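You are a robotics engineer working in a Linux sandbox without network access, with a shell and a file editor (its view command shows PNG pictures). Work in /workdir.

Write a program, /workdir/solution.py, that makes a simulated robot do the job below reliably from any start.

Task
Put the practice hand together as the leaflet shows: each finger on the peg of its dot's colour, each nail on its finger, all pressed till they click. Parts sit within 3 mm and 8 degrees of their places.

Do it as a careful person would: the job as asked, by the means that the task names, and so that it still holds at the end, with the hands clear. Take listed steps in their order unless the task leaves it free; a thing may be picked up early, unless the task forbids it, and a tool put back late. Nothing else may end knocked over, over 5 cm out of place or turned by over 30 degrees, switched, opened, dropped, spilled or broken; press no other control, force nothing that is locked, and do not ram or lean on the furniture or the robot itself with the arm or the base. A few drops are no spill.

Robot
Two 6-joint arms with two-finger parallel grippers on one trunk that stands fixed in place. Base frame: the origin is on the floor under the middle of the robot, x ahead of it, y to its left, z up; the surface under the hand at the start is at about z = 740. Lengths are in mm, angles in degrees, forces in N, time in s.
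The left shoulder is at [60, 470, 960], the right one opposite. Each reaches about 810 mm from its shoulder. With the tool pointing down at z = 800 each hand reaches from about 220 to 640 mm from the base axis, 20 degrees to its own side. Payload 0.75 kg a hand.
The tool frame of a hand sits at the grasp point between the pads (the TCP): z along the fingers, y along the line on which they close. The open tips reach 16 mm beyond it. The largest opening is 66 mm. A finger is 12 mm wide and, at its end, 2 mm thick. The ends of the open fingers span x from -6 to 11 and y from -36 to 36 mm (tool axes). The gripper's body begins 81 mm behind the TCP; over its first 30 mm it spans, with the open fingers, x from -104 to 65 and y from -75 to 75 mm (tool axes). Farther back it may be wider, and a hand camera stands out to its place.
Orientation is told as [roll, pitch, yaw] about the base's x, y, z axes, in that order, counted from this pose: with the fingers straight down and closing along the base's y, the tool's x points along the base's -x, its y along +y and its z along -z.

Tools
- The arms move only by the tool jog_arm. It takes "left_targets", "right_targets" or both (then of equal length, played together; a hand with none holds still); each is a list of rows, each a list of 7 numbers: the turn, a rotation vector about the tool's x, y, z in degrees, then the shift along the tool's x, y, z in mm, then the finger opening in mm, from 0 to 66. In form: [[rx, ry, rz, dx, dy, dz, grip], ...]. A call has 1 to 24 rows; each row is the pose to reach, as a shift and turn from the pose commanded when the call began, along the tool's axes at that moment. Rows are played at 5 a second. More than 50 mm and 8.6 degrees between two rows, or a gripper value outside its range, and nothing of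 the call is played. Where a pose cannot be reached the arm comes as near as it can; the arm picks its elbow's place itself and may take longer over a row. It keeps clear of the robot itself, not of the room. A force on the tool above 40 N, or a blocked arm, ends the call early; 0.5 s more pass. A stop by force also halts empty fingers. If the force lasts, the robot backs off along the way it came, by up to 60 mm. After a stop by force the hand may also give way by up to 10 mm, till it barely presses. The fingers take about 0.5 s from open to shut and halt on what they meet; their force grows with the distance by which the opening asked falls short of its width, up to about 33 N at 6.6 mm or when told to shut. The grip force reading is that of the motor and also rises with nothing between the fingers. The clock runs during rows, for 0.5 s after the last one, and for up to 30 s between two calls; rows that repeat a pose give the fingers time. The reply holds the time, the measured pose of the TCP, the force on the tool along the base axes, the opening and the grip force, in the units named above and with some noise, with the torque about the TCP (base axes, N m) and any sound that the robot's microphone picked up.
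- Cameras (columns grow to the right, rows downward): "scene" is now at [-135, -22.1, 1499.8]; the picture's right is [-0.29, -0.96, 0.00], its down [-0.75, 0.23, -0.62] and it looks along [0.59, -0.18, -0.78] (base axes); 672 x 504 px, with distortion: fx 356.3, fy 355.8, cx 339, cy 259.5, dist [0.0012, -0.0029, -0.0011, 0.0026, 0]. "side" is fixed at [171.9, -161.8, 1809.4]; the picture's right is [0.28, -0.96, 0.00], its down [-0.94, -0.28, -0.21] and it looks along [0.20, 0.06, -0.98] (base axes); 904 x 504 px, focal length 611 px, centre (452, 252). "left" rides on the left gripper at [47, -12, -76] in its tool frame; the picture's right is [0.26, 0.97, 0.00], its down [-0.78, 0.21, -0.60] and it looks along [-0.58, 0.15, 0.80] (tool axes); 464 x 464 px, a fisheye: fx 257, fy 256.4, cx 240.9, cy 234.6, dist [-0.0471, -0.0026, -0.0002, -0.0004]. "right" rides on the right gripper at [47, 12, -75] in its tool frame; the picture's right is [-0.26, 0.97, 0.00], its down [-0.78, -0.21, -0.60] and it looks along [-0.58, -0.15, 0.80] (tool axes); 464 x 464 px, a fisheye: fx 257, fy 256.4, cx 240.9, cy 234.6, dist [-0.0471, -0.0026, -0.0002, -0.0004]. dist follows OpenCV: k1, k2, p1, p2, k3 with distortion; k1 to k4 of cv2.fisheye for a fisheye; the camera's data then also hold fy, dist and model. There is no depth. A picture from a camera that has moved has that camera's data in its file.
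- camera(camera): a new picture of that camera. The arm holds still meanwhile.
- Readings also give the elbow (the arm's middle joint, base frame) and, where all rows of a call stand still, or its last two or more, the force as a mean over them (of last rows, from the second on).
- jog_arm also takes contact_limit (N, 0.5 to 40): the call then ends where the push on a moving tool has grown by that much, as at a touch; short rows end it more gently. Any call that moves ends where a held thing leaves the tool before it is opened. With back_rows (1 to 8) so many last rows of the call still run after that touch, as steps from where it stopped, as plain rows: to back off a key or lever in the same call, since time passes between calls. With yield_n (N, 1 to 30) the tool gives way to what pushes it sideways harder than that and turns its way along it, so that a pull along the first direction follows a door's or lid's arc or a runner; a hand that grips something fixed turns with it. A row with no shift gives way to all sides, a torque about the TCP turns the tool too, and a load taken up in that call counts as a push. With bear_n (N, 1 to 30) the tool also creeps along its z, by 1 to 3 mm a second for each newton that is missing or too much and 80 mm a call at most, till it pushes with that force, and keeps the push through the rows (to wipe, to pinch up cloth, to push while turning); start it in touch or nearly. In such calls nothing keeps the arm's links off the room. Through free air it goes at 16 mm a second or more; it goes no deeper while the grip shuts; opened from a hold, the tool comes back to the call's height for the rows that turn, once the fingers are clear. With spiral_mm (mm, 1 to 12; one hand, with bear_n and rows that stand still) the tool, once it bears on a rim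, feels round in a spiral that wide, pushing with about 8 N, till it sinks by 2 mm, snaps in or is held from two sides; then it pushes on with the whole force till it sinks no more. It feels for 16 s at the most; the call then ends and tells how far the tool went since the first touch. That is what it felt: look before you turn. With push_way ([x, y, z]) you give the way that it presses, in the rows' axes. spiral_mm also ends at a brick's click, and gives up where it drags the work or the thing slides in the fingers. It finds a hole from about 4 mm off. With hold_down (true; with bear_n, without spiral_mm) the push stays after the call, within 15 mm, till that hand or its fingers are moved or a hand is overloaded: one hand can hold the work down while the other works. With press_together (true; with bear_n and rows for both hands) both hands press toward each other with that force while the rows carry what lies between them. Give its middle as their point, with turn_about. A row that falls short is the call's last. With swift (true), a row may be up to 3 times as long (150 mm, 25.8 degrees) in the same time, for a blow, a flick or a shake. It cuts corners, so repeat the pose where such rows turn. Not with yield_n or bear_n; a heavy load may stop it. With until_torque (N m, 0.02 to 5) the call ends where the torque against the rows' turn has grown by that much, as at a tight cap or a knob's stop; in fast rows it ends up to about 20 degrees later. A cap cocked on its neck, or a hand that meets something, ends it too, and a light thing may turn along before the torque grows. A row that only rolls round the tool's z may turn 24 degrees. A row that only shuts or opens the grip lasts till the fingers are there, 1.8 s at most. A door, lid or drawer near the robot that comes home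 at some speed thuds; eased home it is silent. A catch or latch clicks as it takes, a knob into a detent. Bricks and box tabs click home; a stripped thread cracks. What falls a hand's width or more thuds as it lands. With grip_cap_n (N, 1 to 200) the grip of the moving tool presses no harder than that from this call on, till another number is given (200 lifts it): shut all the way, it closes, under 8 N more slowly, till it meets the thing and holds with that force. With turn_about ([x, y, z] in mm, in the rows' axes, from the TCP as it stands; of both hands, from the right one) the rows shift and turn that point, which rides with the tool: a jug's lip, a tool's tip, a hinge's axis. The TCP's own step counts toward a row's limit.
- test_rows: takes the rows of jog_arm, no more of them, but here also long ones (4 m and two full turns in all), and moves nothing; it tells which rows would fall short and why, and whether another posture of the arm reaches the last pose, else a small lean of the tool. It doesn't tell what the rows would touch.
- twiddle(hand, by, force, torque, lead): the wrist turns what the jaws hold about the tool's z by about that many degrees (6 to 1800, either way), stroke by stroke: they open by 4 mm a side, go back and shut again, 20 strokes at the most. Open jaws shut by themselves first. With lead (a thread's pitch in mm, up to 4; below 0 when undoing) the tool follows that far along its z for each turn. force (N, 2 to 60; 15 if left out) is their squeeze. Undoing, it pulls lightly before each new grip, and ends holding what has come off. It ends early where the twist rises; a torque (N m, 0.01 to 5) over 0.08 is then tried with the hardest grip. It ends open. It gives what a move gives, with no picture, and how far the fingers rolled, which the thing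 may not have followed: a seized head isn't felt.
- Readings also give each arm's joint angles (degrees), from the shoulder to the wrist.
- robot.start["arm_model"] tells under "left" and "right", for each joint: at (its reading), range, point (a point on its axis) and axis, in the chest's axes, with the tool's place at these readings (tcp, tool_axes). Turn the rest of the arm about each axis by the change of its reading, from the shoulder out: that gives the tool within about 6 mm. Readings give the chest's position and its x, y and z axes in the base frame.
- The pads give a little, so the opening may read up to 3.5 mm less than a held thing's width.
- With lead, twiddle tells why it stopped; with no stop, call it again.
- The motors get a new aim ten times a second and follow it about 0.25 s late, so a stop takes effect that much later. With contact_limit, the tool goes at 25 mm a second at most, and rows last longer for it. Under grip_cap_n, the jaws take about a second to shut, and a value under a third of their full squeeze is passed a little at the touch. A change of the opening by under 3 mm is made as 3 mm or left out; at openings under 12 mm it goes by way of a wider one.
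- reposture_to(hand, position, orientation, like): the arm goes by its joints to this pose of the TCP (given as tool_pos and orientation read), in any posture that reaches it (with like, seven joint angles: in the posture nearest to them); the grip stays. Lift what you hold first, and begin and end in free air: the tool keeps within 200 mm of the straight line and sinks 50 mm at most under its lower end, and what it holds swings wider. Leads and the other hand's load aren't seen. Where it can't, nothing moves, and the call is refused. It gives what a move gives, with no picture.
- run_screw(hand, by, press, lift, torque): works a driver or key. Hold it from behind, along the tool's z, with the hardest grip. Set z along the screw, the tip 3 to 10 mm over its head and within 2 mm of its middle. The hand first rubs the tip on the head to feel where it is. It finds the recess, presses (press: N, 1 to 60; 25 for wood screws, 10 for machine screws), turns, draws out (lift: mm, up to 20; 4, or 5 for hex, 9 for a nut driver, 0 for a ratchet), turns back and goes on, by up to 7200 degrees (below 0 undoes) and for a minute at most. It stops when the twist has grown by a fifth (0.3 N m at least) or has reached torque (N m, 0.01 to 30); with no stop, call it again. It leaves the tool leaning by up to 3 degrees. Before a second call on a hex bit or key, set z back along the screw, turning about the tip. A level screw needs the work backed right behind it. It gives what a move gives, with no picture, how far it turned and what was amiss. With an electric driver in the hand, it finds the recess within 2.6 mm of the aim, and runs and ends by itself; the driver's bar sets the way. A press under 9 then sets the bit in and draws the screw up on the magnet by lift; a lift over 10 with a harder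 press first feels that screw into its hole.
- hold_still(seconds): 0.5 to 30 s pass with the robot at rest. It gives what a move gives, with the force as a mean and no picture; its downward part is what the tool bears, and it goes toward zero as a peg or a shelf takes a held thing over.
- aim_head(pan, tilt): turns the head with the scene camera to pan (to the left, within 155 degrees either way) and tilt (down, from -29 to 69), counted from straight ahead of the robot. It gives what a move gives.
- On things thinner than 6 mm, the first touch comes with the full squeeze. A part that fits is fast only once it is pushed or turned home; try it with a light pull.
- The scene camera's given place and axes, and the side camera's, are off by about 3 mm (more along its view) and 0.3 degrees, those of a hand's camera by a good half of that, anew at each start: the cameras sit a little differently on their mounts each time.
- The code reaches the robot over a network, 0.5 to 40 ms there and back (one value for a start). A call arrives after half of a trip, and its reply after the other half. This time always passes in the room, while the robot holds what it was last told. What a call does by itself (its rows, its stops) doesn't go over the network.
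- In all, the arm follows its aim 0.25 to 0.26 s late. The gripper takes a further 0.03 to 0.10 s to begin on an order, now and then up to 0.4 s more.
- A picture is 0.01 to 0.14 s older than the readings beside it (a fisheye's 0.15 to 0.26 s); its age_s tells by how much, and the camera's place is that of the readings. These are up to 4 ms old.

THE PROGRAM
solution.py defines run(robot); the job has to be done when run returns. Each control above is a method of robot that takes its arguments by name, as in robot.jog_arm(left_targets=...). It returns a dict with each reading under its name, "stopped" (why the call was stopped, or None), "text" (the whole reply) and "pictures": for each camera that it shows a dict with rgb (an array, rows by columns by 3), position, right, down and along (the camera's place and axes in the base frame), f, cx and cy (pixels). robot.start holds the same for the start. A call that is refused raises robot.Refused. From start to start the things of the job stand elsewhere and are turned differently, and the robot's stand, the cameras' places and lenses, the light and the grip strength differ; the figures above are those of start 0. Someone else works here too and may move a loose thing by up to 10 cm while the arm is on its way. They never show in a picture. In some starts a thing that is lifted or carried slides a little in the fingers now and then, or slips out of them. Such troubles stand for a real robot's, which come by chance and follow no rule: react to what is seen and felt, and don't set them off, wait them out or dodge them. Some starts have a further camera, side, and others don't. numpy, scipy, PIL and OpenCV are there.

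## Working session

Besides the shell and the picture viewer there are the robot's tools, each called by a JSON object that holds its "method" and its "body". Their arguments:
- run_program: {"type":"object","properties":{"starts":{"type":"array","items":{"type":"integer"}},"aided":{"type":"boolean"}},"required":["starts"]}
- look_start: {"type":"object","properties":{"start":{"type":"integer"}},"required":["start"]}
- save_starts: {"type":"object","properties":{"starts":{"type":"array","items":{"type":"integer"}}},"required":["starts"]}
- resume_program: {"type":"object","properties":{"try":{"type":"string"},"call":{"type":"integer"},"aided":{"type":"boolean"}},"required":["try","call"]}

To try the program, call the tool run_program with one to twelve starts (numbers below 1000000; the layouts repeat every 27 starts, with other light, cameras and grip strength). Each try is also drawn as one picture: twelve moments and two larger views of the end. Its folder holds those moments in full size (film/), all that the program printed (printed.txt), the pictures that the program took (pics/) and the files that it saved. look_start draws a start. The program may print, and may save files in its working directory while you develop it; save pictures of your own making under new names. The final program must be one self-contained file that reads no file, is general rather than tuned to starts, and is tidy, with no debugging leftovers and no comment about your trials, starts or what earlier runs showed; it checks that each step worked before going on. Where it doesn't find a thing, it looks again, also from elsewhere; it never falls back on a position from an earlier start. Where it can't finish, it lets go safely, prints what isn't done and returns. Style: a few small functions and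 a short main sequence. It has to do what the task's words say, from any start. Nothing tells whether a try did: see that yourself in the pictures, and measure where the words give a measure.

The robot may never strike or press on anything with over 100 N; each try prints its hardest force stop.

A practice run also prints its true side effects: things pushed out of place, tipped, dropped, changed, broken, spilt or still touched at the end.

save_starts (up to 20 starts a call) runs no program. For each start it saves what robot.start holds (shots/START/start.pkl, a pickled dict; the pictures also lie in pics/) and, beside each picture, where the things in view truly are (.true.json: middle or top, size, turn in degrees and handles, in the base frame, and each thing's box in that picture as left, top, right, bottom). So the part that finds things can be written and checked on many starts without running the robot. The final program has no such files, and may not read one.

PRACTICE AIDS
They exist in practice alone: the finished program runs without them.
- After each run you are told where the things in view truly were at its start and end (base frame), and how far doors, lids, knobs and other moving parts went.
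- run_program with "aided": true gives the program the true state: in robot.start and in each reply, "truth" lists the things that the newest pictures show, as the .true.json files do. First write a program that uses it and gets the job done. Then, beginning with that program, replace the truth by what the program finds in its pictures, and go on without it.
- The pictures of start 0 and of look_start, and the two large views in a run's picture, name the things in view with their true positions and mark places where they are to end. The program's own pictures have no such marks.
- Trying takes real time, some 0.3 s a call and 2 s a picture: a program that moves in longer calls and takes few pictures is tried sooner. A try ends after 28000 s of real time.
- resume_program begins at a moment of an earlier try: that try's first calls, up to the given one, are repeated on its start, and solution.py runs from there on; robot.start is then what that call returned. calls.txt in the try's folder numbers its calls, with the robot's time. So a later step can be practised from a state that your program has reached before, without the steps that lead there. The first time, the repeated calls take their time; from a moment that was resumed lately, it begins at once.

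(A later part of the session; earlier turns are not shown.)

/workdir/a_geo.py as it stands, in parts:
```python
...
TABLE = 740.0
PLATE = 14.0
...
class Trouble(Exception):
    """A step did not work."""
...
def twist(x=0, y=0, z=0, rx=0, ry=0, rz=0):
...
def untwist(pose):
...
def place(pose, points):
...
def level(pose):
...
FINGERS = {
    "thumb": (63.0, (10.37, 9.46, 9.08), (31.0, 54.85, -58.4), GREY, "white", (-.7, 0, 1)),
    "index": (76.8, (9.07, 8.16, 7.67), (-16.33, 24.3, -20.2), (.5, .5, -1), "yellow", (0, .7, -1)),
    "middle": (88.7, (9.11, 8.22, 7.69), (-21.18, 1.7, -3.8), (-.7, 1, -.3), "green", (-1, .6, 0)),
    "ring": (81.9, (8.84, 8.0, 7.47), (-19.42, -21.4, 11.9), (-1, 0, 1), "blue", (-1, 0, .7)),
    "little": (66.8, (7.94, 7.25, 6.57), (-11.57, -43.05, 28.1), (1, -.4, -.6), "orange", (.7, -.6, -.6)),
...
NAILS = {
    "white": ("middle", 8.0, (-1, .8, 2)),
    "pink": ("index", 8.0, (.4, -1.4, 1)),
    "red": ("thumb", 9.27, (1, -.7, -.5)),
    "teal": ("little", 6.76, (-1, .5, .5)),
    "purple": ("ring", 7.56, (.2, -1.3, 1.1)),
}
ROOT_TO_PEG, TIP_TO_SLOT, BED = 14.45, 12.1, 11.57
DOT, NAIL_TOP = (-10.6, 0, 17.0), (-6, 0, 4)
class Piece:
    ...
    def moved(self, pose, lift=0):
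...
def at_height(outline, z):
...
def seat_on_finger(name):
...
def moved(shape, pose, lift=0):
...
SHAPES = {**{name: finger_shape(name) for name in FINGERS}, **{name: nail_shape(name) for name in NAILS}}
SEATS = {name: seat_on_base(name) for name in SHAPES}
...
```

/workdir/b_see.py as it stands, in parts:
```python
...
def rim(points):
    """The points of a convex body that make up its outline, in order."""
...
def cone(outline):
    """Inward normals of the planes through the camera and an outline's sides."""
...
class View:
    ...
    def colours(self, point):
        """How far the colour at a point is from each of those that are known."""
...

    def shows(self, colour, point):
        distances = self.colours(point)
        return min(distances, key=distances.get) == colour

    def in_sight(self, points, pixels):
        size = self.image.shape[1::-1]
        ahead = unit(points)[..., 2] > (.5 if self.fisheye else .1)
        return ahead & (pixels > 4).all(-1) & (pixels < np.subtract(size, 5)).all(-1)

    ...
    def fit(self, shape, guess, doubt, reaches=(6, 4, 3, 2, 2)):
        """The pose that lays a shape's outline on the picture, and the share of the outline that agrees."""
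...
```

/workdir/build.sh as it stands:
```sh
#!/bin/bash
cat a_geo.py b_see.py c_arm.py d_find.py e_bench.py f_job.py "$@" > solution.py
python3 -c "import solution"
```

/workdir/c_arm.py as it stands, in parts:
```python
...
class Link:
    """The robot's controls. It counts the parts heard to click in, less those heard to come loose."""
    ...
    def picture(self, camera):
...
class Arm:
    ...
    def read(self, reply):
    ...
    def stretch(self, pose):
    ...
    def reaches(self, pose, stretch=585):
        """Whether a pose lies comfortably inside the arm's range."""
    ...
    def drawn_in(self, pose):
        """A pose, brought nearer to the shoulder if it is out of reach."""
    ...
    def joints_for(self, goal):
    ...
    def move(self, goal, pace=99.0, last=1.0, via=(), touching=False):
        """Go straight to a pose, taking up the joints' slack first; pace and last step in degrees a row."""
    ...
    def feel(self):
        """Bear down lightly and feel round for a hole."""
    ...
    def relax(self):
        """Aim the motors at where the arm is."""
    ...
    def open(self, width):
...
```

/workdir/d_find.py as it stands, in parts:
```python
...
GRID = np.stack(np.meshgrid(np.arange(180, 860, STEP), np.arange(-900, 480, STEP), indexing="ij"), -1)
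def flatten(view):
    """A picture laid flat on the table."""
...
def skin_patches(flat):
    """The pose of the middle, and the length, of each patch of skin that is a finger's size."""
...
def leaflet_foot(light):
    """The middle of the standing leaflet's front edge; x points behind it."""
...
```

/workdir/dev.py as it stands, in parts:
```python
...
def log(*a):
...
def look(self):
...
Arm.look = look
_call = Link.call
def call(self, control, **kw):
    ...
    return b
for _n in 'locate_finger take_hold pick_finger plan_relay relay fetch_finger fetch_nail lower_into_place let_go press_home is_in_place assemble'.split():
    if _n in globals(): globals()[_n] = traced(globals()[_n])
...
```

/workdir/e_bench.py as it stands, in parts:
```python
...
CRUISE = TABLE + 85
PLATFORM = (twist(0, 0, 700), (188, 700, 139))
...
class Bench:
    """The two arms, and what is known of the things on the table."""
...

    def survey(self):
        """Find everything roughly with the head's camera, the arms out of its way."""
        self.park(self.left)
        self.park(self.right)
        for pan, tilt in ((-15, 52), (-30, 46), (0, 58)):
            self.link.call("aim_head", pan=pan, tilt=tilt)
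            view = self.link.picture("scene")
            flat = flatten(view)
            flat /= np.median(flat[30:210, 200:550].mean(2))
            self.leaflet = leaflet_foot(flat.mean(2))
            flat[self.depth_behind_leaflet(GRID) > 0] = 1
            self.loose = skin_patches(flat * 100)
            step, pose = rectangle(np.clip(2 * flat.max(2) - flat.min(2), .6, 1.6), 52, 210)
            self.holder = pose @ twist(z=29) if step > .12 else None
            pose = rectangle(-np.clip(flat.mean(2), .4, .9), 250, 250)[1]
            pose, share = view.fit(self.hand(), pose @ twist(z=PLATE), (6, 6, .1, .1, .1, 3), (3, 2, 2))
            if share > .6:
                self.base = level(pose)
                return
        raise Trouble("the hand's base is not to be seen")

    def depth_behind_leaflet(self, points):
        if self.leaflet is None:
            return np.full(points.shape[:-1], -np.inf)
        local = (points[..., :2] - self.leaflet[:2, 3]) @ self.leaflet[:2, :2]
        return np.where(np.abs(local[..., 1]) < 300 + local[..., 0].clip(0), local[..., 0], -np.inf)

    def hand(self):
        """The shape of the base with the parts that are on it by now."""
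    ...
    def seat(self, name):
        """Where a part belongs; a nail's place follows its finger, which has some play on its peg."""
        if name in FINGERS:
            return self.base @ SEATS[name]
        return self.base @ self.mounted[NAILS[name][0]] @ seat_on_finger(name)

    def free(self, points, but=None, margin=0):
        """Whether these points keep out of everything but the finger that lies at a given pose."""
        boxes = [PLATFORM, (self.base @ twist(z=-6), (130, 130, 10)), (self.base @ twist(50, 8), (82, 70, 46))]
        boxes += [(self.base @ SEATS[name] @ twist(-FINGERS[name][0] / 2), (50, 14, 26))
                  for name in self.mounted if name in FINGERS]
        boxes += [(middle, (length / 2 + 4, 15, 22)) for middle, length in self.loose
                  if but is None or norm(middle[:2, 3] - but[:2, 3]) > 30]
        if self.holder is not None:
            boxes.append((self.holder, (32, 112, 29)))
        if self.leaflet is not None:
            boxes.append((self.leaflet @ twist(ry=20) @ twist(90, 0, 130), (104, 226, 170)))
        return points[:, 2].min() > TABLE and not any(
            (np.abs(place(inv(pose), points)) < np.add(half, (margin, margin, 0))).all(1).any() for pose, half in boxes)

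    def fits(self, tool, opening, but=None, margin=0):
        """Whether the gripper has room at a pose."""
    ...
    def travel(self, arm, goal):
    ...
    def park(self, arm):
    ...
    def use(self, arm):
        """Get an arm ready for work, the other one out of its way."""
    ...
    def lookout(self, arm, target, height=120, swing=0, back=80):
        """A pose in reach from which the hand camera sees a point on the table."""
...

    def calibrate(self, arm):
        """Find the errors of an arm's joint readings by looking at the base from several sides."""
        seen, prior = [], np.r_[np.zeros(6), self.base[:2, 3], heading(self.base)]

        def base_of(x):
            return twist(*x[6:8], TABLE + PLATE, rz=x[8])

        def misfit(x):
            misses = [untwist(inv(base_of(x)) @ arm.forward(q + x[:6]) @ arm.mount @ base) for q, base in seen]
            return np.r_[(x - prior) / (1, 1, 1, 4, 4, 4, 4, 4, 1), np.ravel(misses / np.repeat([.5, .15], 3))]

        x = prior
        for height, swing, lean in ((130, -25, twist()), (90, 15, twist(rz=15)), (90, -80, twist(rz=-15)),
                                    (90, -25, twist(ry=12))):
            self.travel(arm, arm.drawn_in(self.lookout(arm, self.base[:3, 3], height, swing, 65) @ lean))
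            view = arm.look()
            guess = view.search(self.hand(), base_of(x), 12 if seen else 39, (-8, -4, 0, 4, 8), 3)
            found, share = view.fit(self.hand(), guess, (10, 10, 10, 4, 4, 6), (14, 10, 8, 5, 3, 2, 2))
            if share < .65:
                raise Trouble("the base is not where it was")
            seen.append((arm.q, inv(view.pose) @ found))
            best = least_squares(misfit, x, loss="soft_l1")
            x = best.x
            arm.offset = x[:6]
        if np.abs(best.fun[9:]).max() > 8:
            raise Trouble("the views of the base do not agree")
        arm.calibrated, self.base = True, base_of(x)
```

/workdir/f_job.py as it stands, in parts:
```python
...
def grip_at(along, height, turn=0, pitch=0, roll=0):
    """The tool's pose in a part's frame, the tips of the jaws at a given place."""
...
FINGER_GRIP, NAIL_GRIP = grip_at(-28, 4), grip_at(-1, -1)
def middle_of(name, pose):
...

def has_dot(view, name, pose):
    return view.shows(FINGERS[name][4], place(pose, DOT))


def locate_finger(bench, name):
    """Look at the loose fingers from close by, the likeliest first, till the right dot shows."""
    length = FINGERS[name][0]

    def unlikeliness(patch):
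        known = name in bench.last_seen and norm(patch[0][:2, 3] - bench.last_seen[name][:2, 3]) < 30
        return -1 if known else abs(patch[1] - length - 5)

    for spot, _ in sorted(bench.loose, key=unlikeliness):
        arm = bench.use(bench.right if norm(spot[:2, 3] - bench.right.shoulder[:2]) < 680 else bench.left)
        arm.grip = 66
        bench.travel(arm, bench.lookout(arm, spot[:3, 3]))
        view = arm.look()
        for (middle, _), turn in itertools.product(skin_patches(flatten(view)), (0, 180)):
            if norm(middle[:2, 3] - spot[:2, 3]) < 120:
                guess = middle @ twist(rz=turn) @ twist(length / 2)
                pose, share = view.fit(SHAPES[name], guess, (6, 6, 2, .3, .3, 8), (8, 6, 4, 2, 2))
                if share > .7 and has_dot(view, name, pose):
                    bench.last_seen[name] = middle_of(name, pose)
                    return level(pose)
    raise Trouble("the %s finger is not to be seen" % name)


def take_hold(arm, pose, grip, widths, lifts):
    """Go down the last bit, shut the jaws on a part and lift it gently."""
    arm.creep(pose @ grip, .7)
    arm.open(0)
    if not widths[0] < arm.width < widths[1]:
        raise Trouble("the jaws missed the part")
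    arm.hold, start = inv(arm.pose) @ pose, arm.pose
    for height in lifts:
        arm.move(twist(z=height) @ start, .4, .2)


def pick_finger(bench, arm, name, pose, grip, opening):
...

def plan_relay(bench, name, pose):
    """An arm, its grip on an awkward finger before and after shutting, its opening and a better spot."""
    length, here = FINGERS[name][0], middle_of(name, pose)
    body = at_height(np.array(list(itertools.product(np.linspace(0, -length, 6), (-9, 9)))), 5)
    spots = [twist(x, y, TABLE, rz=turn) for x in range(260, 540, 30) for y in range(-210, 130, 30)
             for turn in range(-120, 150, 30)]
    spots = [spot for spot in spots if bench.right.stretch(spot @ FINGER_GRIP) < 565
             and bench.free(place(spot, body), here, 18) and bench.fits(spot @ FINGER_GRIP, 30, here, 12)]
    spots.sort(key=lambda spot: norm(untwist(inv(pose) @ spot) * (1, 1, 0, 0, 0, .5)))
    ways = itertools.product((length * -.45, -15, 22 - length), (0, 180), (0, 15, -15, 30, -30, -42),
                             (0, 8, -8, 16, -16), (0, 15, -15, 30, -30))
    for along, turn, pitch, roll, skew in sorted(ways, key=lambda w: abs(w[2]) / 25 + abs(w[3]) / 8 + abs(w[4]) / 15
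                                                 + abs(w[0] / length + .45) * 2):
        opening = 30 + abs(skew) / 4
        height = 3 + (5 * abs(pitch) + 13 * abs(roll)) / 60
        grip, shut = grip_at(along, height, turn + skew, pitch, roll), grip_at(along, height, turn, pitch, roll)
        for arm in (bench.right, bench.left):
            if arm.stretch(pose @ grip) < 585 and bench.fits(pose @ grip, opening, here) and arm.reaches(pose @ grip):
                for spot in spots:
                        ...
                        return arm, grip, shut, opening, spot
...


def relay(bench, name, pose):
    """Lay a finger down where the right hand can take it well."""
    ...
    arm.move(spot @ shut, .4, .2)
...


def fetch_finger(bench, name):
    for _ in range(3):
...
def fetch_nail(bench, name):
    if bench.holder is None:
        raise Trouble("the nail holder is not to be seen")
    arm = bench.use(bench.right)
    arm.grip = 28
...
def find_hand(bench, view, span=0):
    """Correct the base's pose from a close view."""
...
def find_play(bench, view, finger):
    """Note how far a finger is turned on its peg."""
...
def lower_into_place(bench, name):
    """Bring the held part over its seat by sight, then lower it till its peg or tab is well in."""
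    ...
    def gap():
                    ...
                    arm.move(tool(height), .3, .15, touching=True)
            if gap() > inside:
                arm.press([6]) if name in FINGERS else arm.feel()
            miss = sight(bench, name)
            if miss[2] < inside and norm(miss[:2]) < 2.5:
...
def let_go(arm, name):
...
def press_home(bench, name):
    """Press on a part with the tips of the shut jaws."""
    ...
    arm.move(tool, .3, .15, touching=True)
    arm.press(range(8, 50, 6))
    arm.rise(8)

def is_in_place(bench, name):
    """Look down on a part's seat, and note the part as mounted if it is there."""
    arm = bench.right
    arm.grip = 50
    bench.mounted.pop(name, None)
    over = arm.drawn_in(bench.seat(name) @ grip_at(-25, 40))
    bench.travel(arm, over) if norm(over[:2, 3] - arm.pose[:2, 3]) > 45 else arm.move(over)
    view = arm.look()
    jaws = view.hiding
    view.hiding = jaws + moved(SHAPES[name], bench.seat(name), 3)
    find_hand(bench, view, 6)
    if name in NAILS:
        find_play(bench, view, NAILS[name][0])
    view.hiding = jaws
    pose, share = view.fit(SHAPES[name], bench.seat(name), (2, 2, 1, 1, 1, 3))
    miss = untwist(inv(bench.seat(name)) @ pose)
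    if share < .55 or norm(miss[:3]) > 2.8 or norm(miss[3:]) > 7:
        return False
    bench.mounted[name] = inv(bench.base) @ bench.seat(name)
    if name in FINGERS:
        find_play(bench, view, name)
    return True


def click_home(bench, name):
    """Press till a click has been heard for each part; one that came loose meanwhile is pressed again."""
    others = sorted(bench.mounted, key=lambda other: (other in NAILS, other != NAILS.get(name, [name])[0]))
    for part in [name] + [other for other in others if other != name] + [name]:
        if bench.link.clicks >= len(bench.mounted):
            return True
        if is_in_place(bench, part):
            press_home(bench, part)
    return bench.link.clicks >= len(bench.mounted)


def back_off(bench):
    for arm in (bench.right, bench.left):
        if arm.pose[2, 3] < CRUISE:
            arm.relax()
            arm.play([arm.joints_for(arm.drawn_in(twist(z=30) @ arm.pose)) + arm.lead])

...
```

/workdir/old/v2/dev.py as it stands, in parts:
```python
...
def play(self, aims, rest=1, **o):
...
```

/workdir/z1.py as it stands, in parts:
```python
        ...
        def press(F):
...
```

```bash
cd /workdir; grep -v "^   \[" runs/030_start104/log.txt | awk '/^(thumb|little) \(/{printf "\n%s",$0;next} {printf " | %s",$0}' | cut -c1-220
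```

```text
 | is_in_place thumb call 471 clock None real 529 |    -> True clicks 7 of 7 [('practice thumb', [436.0, -170.0, 762.0], -90.0, 0), ('practice hand base', [420.0, -250.0, 766.0], -90.0, 0)]
thumb (0, 0, -5) |        479 ['press', 'main'] [428.9, -157.8, 779.9] F [0.7, 0.9, 10.1] w 0.0 ['heard: pop']
thumb (0, 0, -10) |        480 ['press', 'main'] [429.0, -157.9, 780.0] F [-0.9, -2.0, 15.7] w 0.0 
thumb (0, 0, -20) |        481 ['press', 'main'] [429.1, -158.0, 780.1] F [-1.2, -1.5, 25.6] w 0.0 ['heard: snap']
thumb (0, 0, -30) |        482 ['press', 'main'] [429.3, -158.2, 780.2] F [-1.8, -4.6, 38.4] w 0.0 
thumb (0, 0, -15) |        483 ['press', 'main'] [429.1, -157.9, 780.0] F [-1.8, -0.9, 20.5] w 0.0 
thumb (3, 0, -15) |        484 ['press', 'main'] [429.0, -157.9, 780.0] F [-1.0, -1.1, 20.0] w 0.0 
thumb (6, 0, -15) |        485 ['press', 'main'] [429.1, -157.8, 780.1] F [-2.6, -0.8, 20.2] w 0.0 
thumb (9, 0, -15) |        486 ['press', 'main'] [429.0, -157.7, 780.2] F [-0.9, 3.6, 19.4] w 0.0 
thumb (0, 0, -15) |        487 ['press', 'main'] [429.1, -157.8, 780.1] F [-1.1, -0.7, 18.4] w 0.0 
thumb (-3, 0, -15) |        488 ['press', 'main'] [429.2, -157.9, 780.1] F [-0.7, -2.0, 19.6] w 0.0 
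thumb (-6, 0, -15) |        489 ['press', 'main'] [429.2, -157.9, 780.0] F [-3.5, -5.8, 20.2] w 0.0 
thumb (-9, 0, -15) |        490 ['press', 'main'] [429.2, -158.0, 779.9] F [-2.5, -5.2, 21.9] w 0.0 
thumb (0, 0, -15) |        491 ['press', 'main'] [429.2, -157.9, 780.0] F [-2.4, -2.9, 21.8] w 0.0 
thumb (0, 3, -15) |        492 ['press', 'main'] [429.3, -157.8, 780.0] F [-6.0, -5.3, 20.9] w 0.0 
thumb (0, 6, -15) |        493 ['press', 'main'] [429.3, -157.9, 779.6] F [-7.1, -6.2, 23.7] w 0.0 
thumb (0, 9, -15) |        494 ['press', 'main'] [429.4, -157.8, 779.6] F [-9.2, -7.2, 24.0] w 0.0 
thumb (0, 0, -15) |        495 ['press', 'main'] [429.1, -158.1, 779.7] F [-0.8, -1.7, 19.2] w 0.0 
thumb (0, -3, -15) |        496 ['press', 'main'] [429.0, -158.2, 779.8] F [0.6, -0.5, 18.5] w 0.0 
thumb (0, -6, -15) |        497 ['press', 'main'] [428.9, -158.3, 779.8] F [4.6, 2.3, 21.0] w 0.0 
thumb (0, -9, -15) |        498 ['press', 'main'] [428.9, -158.4, 779.9] F [5.6, 3.2, 21.4] w 0.0 
thumb (0, 0, -15) |        499 ['press', 'main'] [429.0, -158.2, 779.8] F [-2.3, -3.8, 20.9] w 0.0 
thumb (3, 3, -15) |        500 ['press', 'main'] [429.1, -158.0, 779.7] F [-4.7, -2.1, 20.3] w 0.0 
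thumb (6, 6, -15) |        501 ['press', 'main'] [429.3, -157.7, 779.8] F [-6.8, -3.2, 24.0] w 0.0 
thumb (9, 9, -15) |        502 ['press', 'main'] [429.3, -157.6, 779.8] F [-9.1, -2.6, 21.8] w 0.0 
thumb (0, 0, -15) |        503 ['press', 'main'] [429.2, -158.0, 779.8] F [-0.7, -1.4, 23.1] w 0.0 
thumb (-3, 3, -15) |        504 ['press', 'main'] [429.2, -158.0, 779.6] F [-2.3, -3.7, 21.3] w 0.0 
thumb (-6, 6, -15) |        505 ['press', 'main'] [429.3, -158.0, 779.5] F [-6.0, -8.0, 20.5] w 0.0 
thumb (-9, 9, -15) |        506 ['press', 'main'] [429.4, -157.9, 779.4] F [-7.9, -11.2, 21.4] w 0.0 
thumb (0, 0, -15) |        507 ['press', 'main'] [429.3, -158.0, 779.7] F [-1.5, -0.5, 23.8] w 0.0 
thumb (3, -3, -15) |        508 ['press', 'main'] [429.2, -158.0, 779.8] F [0.8, 0.0, 23.4] w 0.0 
thumb (6, -6, -15) |        509 ['press', 'main'] [429.0, -158.1, 780.0] F [1.6, 4.8, 18.2] w 0.0 
thumb (9, -9, -15) |        510 ['press', 'main'] [429.0, -158.1, 780.1] F [4.5, 6.7, 21.3] w 0.0 
thumb (0, 0, -15) |        511 ['press', 'main'] [429.1, -158.0, 779.8] F [-0.4, -0.6, 22.5] w 0.0 
thumb (-3, -3, -15) |        512 ['press', 'main'] [429.1, -158.2, 779.7] F [0.7, -1.7, 21.5] w 0.0 
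thumb (-6, -6, -15) |        513 ['press', 'main'] [429.1, -158.4, 779.7] F [3.5, -2.1, 21.8] w 0.0 
thumb (-9, -9, -15) |        514 ['press', 'main'] [429.0, -158.4, 779.7] F [5.4, -1.1, 19.3] w 0.0 
thumb (0, 0, -15) |        515 ['press', 'main'] [429.1, -158.0, 779.7] F [-2.7, -2.5, 20.1] w 0.0 
thumb (0, 0, 0) |        516 ['press', 'main'] [429.0, -157.9, 779.4] F [-0.1, 0.4, 9.1] w 0.0  | is_in_place little call 517 clock 905.9 real 583 |    -> True clicks 7 of 7 [('practice little finger', [381.0, -307.0, 76
little (0, 0, -5) |        525 ['press', 'main'] [364.1, -318.3, 781.2] F [-3.3, -1.9, 5.8] w 0.0 
little (0, 0, -10) |        526 ['press', 'main'] [364.2, -318.3, 781.2] F [-5.5, -2.7, 15.2] w 0.0 
little (0, 0, -20) |        527 ['press', 'main'] [364.3, -318.4, 781.2] F [-5.1, -2.8, 24.9] w 0.0 
little (0, 0, -30) |        528 ['press', 'main'] [364.3, -318.6, 781.3] F [-5.1, -3.1, 33.1] w 0.0 
little (0, 0, -15) |        529 ['press', 'main'] [364.3, -318.4, 781.2] F [-6.8, -3.0, 21.5] w 0.0 
little (3, 0, -15) |        530 ['press', 'main'] [364.4, -318.4, 781.1] F [-7.8, -4.5, 22.6] w 0.0 
little (6, 0, -15) |        531 ['press', 'main'] [364.6, -318.3, 781.1] F [-11.3, -5.2, 25.5] w 0.0 
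little (9, 0, -15) |        532 ['press', 'main'] [364.6, -318.3, 781.0] F [-15.7, -8.0, 24.5] w 0.0 
little (0, 0, -15) |        533 ['press', 'main'] [364.5, -318.4, 781.2] F [-4.7, -1.6, 22.0] w 0.0 
little (-3, 0, -15) |        534 ['press', 'main'] [364.4, -318.4, 781.2] F [-1.7, -0.9, 24.1] w 0.0 
little (-6, 0, -15) |        535 ['press', 'main'] [364.4, -318.4, 781.3] F [1.2, 0.5, 21.6] w 0.0 
little (-9, 0, -15) |        536 ['press', 'main'] [364.3, -318.5, 781.4] F [5.4, 2.8, 21.4] w 0.0 
little (0, 0, -15) |        537 ['press', 'main'] [364.5, -318.4, 781.2] F [-5.0, -2.3, 22.0] w 0.0 
little (0, 3, -15) |        538 ['press', 'main'] [364.5, -318.4, 781.2] F [-4.7, -3.4, 22.1] w 0.0 
little (0, 6, -15) |        539 ['press', 'main'] [364.5, -318.4, 781.2] F [-5.5, -6.2, 19.7] w 0.0 
little (0, 9, -15) |        540 ['press', 'main'] [364.6, -318.4, 781.2] F [-6.0, -7.2, 22.8] w 0.0 
little (0, 0, -15) |        541 ['press', 'main'] [364.5, -318.3, 781.2] F [-5.7, -3.5, 19.3] w 0.0 
little (0, -3, -15) |        542 ['press', 'main'] [364.6, -318.3, 781.2] F [-7.3, -2.6, 22.6] w 0.0 
little (0, -6, -15) |        543 ['press', 'main'] [364.6, -318.3, 781.3] F [-7.0, -1.7, 22.3] w 0.0 
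little (0, -9, -15) |        544 ['press', 'main'] [364.7, -318.3, 781.3] F [-7.2, -0.1, 22.7] w 0.0 
little (0, 0, -15) |        545 ['press', 'main'] [364.8, -318.3, 781.2] F [-5.2, -3.4, 24.2] w 0.0 
little (3, 3, -15) |        546 ['press', 'main'] [364.8, -318.3, 781.2] F [-8.0, -5.8, 21.2] w 0.0 
little (6, 6, -15) |        547 ['press', 'main'] [364.8, -318.3, 781.0] F [-9.4, -6.6, 22.0] w 0.0 
little (9, 9, -15) |        548 ['press', 'main'] [364.8, -318.3, 780.9] F [-13.6, -10.1, 25.9] w 0.0 
little (0, 0, -15) |        549 ['press', 'main'] [364.6, -318.2, 781.2] F [-4.2, -1.9, 17.9] w 0.0 
little (-3, 3, -15) |        550 ['press', 'main'] [364.5, -318.3, 781.3] F [-0.8, -1.1, 17.8] w 0.0 
little (-6, 6, -15) |        551 ['press', 'main'] [364.5, -318.3, 781.3] F [2.6, -2.2, 15.4] w 0.0 
little (-9, 9, -15) |        552 ['press', 'main'] [364.4, -318.4, 781.4] F [3.7, -0.5, 16.2] w 0.0 
little (0, 0, -15) |        553 ['press', 'main'] [364.6, -318.2, 781.2] F [-3.5, -1.4, 21.1] w 0.0 
little (3, -3, -15) |        554 ['press', 'main'] [364.7, -318.1, 781.2] F [-7.5, -2.8, 20.4] w 0.0 
little (6, -6, -15) |        555 ['press', 'main'] [364.9, -318.0, 781.2] F [-10.1, -3.3, 21.9] w 0.0 
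little (9, -9, -15) |        556 ['press', 'main'] [364.9, -317.9, 781.2] F [-14.5, -4.9, 20.2] w 0.0 
little (0, 0, -15) |        557 ['press', 'main'] [364.8, -318.2, 781.2] F [-4.2, -2.8, 20.7] w 0.0 
little (-3, -3, -15) |        558 ['press', 'main'] [364.7, -318.2, 781.3] F [-2.9, -0.9, 20.5] w 0.0 
little (-6, -6, -15) |        559 ['press', 'main'] [364.6, -318.2, 781.4] F [1.2, 2.9, 20.1] w 0.0 
little (-9, -9, -15) |        560 ['press', 'main'] [364.6, -318.2, 781.4] F [4.4, 5.6, 19.5] w 0.0 
little (0, 0, -15) |        561 ['press', 'main'] [364.8, -318.2, 781.2] F [-6.4, -3.3, 22.0] w 0.0 
little (0, 0, 0) |        562 ['press', 'main'] [364.7, -318.0, 781.1] F [-5.1, -1.7, 10.0] w 0.0 
```

```bash
cd /workdir; cat > sl.py <<'EOF'
import sys,glob,re,numpy as np
np.set_printoptions(precision=1,suppress=True)
for f in sorted(glob.glob(sys.argv[1]+'*/log.txt')):
    for l in open(f):
        m=re.match(r'\s+\[(\d+)\] sight (\w+) ([\d.]+) n(\d+) \[(.*)\]',l)
        if m:
            d=np.array(m[5].split(),float)
            if np.linalg.norm(d[:3])>1.3 or np.linalg.norm(d[3:])>3: print(f.split('/')[1],m[1],m[2],m[3],d)
EOF
python3 sl.py runs/02; grep -l -i "slipped\|left the\|leaves" runs/*/log.txt runs/*/printed.txt 2>/dev/null; grep -h "stopped" runs/02*/log.txt | sed 's/.*stopped/stopped/' | sed 's/row [0-9]*//' | cut -c1-70 | sort | uniq -c | sort -rn | head; ls runs | wc -l; ls runs | cut -d_ -f1 | uniq -c | tr '\n' ' '
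```

```text
029_start100 56 ring 0.81 [ 0.2 -0.2  1.6  0.1 -0.5 -0.1]
029_start101 30 index 0.75 [-0.2  1.6  0.6 -0.9  0.8  0.8]
029_start101 81 white 0.89 [ 0.4 -0.   0.3 -0.1 -3.  -0.1]
029_start102 17 thumb 0.71 [-1.9  0.4  0.6 -0.7  0.8 -0.2]
029_start103 67 ring 0.82 [ 1.1  0.7  0.9 -0.6 -1.  -0. ]
029_start104 35 index 0.76 [ 0.7 -1.1  0.2  0.3 -0.3 -0.1]
029_start104 60 ring 0.82 [-0.8  1.6  1.2 -0.4  0.2  0.4]
029_start107 67 little 0.78 [-1.3  0.3  0.7 -0.  -0.2  0. ]
     22 stopped in  (right hand): it sank and bears again, or is held from two
      5 stopped in  (right hand): the force on the tool passed its limit at 40
      3 stopped in  (right hand): the force on the tool passed its limit at 41
      1 stopped in  (right hand): the force on the tool passed its limit at 47
      1 stopped in  (right hand): the force on the tool passed its limit at 45
      1 stopped in  (right hand): the force on the tool passed its limit at 42
54
      1 003       1 004       1 005       3 006       1 007       1 008       2 009       1 010       1 011       1 012       1 013       1 014       2 015       2 016       1 017       1 018       1 019       1 020       6 021       1 022       6 023       2 024       4 025       1 026       1 027       1 028       8 029       1 030 
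```

```bash
cd /workdir; mkdir -p old/v3; cp [a-f]_*.py dev.py old/v3/; python3 - <<'EOF'
def sub(f,a,b):
    s=open(f).read(); assert s.count(a)==1,(f,a,s.count(a)); open(f,'w').write(s.replace(a,b))
def between(f,a,b,new):
    s=open(f).read(); i=s.index(a); j=s.index(b,i) if b else len(s); open(f,'w').write(s[:i]+new+s[j:])

between('b_see.py','    def shows(','    def in_sight','''    def shows(self, colour, point):
        """Whether a point is in plain view and has this colour."""
        camera, distances = inv(self.pose), self.colours(point)
        hidden = any((cone(rim(piece.corners)) @ place(camera, point)).min() > 0 for piece in moved(self.hiding, camera))
        return not hidden and min(distances, key=distances.get) == colour

''')

between('e_bench.py','    def survey(','    def depth_behind','''    def survey(self):
        """Find everything roughly with the head's camera, the arms out of its way."""
        self.park(self.left)
        self.park(self.right)
        for pan, tilt in ((-15, 52), (-30, 46), (0, 58), (-22, 54)):
            self.link.call("aim_head", pan=pan, tilt=tilt)
            view = self.link.picture("scene")
            flat = flatten(view)
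            flat /= np.median(flat[30:210, 200:550].mean(2))
            self.leaflet = leaflet_foot(flat.mean(2))
            flat[self.depth_behind_leaflet(GRID) > 0] = 1
            contrast, strip = rectangle(np.clip(2 * flat.max(2) - flat.min(2), .6, 1.6), 52, 210)
            plate = rectangle(-np.clip(flat.mean(2), .4, .9), 250, 250)[1]
            base, share = view.fit(self.hand(), plate @ twist(z=PLATE), (6, 6, .1, .1, .1, 3), (3, 2, 2))
            if share > .6 and contrast > .12:
                self.base, self.holder, self.loose = level(base), strip @ twist(z=29), skin_patches(flat * 100)
                return
        raise Trouble("the hand's base or the nail holder is not to be seen")

''')
sub('e_bench.py','self.base @ self.mounted[NAILS[name][0]] @ seat_on_finger(name)','self.base @ self.mounted.get(finger, SEATS[finger]) @ seat_on_finger(name)')
sub('e_bench.py','''            return self.base @ SEATS[name]
''','''            return self.base @ SEATS[name]
        finger = NAILS[name][0]
''')
sub('e_bench.py','''        boxes = [PLATFORM, (self.base @ twist(z=-6), (130, 130, 10)), (self.base @ twist(50, 8), (82, 70, 46))]
''','''        boxes = [PLATFORM, (self.holder, (32, 112, 29)),
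                 (self.base @ twist(z=-6), (130, 130, 10)), (self.base @ twist(50, 8), (82, 70, 46))]
''')
sub('e_bench.py','''        if self.holder is not None:
            boxes.append((self.holder, (32, 112, 29)))
''','')
sub('e_bench.py','''    def calibrate(''','''    def look_round(self, spots):
        """Close views of the table: at these spots first, then all over it."""
        for spot in [*spots, *itertools.product((250, 410, 570), range(250, -700, -160))]:
            arm = self.use(self.right if norm(spot - self.right.shoulder[:2]) < 680 else self.left)
            arm.grip = 66
            self.travel(arm, self.lookout(arm, spot))
            yield spot, arm.look()

    def calibrate(''')

between('f_job.py','def has_dot','def take_hold','''def locate_finger(bench, name):
    """Look at the loose fingers from close by, the likeliest first, till the right dot shows."""
    length, *_, dot, _ = FINGERS[name]

    def unlikeliness(patch):
        known = name in bench.last_seen and norm(patch[0][:2, 3] - bench.last_seen[name][:2, 3]) < 30
        return -1 if known else abs(patch[1] - length - 5)

    for spot, view in bench.look_round(middle[:2, 3] for middle, _ in sorted(bench.loose, key=unlikeliness)):
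        for (middle, _), turn in itertools.product(skin_patches(flatten(view)), (0, 180)):
            if norm(middle[:2, 3] - spot) < 120:
                guess = middle @ twist(rz=turn) @ twist(length / 2)
                pose, share = view.fit(SHAPES[name], guess, (6, 6, 2, .3, .3, 8), (8, 6, 4, 2, 2))
                if share > .7 and view.shows(dot, place(pose, DOT)):
                    bench.last_seen[name] = middle_of(name, pose)
                    return level(pose)
    raise Trouble("the %s finger is not to be seen" % name)


''')
between('f_job.py','def plan_relay','    ways = ','''def good_spots(bench, name, pose):
    """Free places for a finger where the right hand can take it well, those nearest to its pose first."""
    here = middle_of(name, pose)
    body = at_height(np.array(list(itertools.product(np.linspace(0, -FINGERS[name][0], 6), (-9, 9)))), 5)
    spots = [twist(x, y, TABLE, rz=turn) for x in range(260, 540, 30) for y in range(-210, 130, 30)
             for turn in range(-120, 150, 30)]
    spots = [spot for spot in spots if bench.right.stretch(spot @ FINGER_GRIP) < 565
             and bench.free(place(spot, body), here, 18) and bench.fits(spot @ FINGER_GRIP, 30, here, 12)]
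    return sorted(spots, key=lambda spot: norm(untwist(inv(pose) @ spot) * (1, 1, 0, 0, 0, .5)))


def plan_relay(bench, name, pose):
    """An arm, its grip on an awkward finger before and after shutting, its opening and a better spot."""
    length, here, spots = FINGERS[name][0], middle_of(name, pose), good_spots(bench, name, pose)
''')
between('f_job.py','def relay(','def fetch_finger','''def put_down(bench, arm, tool):
    bench.travel(arm, twist(z=25) @ tool)
    arm.move(twist(z=6) @ tool, last=.5)
    arm.move(tool, .4, .2)
    arm.hold = None
    arm.open(30)
    arm.move(arm.pose @ twist(z=-30), 1, .5)


def relay(bench, name, pose):
    """Lay a finger down where the right hand can take it well."""
    arm, grip, shut, opening, spot = plan_relay(bench, name, pose)
    pick_finger(bench, bench.use(arm), name, pose, grip, opening)
    put_down(bench, arm, spot @ shut)
    bench.last_seen[name] = middle_of(name, spot)
    bench.loose = [patch for patch in bench.loose if norm(patch[0][:2, 3] - middle_of(name, pose)[:2, 3]) > 30]
    bench.loose.append((middle_of(name, spot), FINGERS[name][0] + 5))


''')
sub('f_job.py','''    if bench.holder is None:
        raise Trouble("the nail holder is not to be seen")
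''','')
sub('f_job.py','''                arm.press([6]) if name in FINGERS else arm.feel()
''','''                (arm.nudge if name in FINGERS else arm.feel)()
''')
sub('f_job.py','(arm.nudge if name in FINGERS else arm.feel)()','arm.press([6]) if name in FINGERS else arm.feel()')
sub('f_job.py','''            if gap() > inside:
                arm.press([6]) if name in FINGERS else arm.feel()
''','''            if gap() > inside and name in FINGERS:
                arm.press([6])
            elif gap() > inside:
                arm.feel()
''')
sub('f_job.py','arm.press(range(8, 50, 6))','arm.press((8, 14, 20, 26, 32, 38, 52))')
between('f_job.py','def is_in_place',None,'''def is_in_place(bench, name):
    """Look down on a part's seat, and note whether the part is there."""
    arm = bench.right
    arm.grip = 50
    over = arm.drawn_in(bench.seat(name) @ grip_at(-25, 40))
    if norm(over[:2, 3] - arm.pose[:2, 3]) > 45:
        bench.travel(arm, over)
    else:
        arm.move(over)
    view = arm.look()
    jaws = view.hiding
    view.hiding = jaws + moved(SHAPES[name], bench.seat(name), 3)
    find_hand(bench, view, 6)
    if name in NAILS:
        find_play(bench, view, NAILS[name][0])
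    view.hiding = jaws + [piece for nail in bench.mounted if nail in NAILS and nail != name
                          for piece in moved(SHAPES[nail], bench.seat(nail), 3)]
    pose, share = view.fit(SHAPES[name], bench.seat(name), (2, 2, 1, 1, 1, 3))
    miss = untwist(inv(bench.seat(name)) @ pose)
    if share < .55 or norm(miss[:3]) > 2.8 or norm(miss[3:]) > 7:
        bench.mounted.pop(name, None)
        return False
    bench.mounted[name] = inv(bench.base) @ bench.seat(name)
    if name in FINGERS:
        find_play(bench, view, name)
    return True


def click_home(bench, name, due):
    """Press till the clicks that are due have been heard: this part first, then any that may have come loose."""
    under = [NAILS[name][0]] if name in NAILS else []
    for part in [name, *under, *(other for other in bench.mounted if other not in (name, *under))]:
        if bench.link.clicks < due and is_in_place(bench, part):
            press_home(bench, part)
    return bench.link.clicks >= due


# ----------------------------------------------------------------- the job

def back_off(bench):
    for arm in (bench.right, bench.left):
        if arm.pose[2, 3] < CRUISE:
            arm.relax()
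            arm.play([arm.joints_for(arm.drawn_in(twist(z=30) @ arm.pose)) + arm.lead])


def empty_hands(bench, name):
    """Lay a part that is still held on a free bit of the table."""
    finger, height = (name, 0) if name in FINGERS else (NAILS[name][0], TAB)
    for arm in (bench.right, bench.left):
        if arm.hold is not None:
            tools = (spot @ twist(z=height) @ inv(arm.hold) for spot in good_spots(bench, finger, twist(400)))
            tool = next((tool for tool in tools if bench.fits(tool, 30) and arm.reaches(tool)), None)
            if tool is None:
                raise Trouble("there is no room to lay the part down")
            put_down(bench, bench.use(arm), tool)
            bench.survey()


def is_well_held(arm, name):
    if arm.hold is None:
        return False
    off = untwist(arm.hold @ (FINGER_GRIP if name in FINGERS else NAIL_GRIP))
    return name in NAILS or norm(off[:3]) < 8 and norm(off[3:]) < 8


def assemble(bench, name):
    """Fetch a part, fit it and press it home; after any trouble look afresh and try again."""
    due, released = bench.link.clicks + 1, name in bench.mounted
    for attempt in range(7):
        try:
            if attempt:
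                back_off(bench)
            if attempt or name in FINGERS:
                bench.survey()
            if not released:
                if not is_well_held(bench.right, name):
                    empty_hands(bench, name)
                    (fetch_finger if name in FINGERS else fetch_nail)(bench, name)
                lower_into_place(bench, name)
                released = True
                let_go(bench.right, name)
                if bench.link.clicks < due:
                    press_home(bench, name)
            released = is_in_place(bench, name)
            if released:
                return click_home(bench, name, due)
        except Trouble as trouble:
            print("%s: %s" % (name, trouble))
    return False


def clear_away(bench, name):
    """Lay down what is held and take both hands clear; whether that worked."""
    for _ in range(3):
        try:
            back_off(bench)
            empty_hands(bench, name)
            bench.park(bench.right)
            bench.park(bench.left)
            return True
        except Trouble as trouble:
            print("clearing away: %s" % trouble)
    return False


def run(robot):
    bench, undone = Bench(robot), list(SHAPES)
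    for name in 2 * undone:
        if name in undone and (name in FINGERS or NAILS[name][0] in bench.mounted):
            if assemble(bench, name):
                undone.remove(name)
            elif not clear_away(bench, name):
                break
    clear_away(bench, name)
    print("not done: " + ", ".join(undone) if undone else "all ten parts are in place and have clicked")
''')
sub('a_geo.py','ROOT_TO_PEG, TIP_TO_SLOT, BED = 14.45, 12.1, 11.57','ROOT_TO_PEG, TIP_TO_SLOT, BED, TAB = 14.45, 12.1, 11.57, 6.8')
sub('dev.py',"is_in_place assemble'","is_in_place assemble put_down clear_away'")
sub('dev.py',"_call = Link.call","""_rect = rectangle
def rectangle(*a):
    r = _rect(*a); log('   rectangle', a[1], round(r[0], 2), untwist(r[1])); return r
_call = Link.call""")
EOF
./build.sh dev.py
```

```text
(no output)
```

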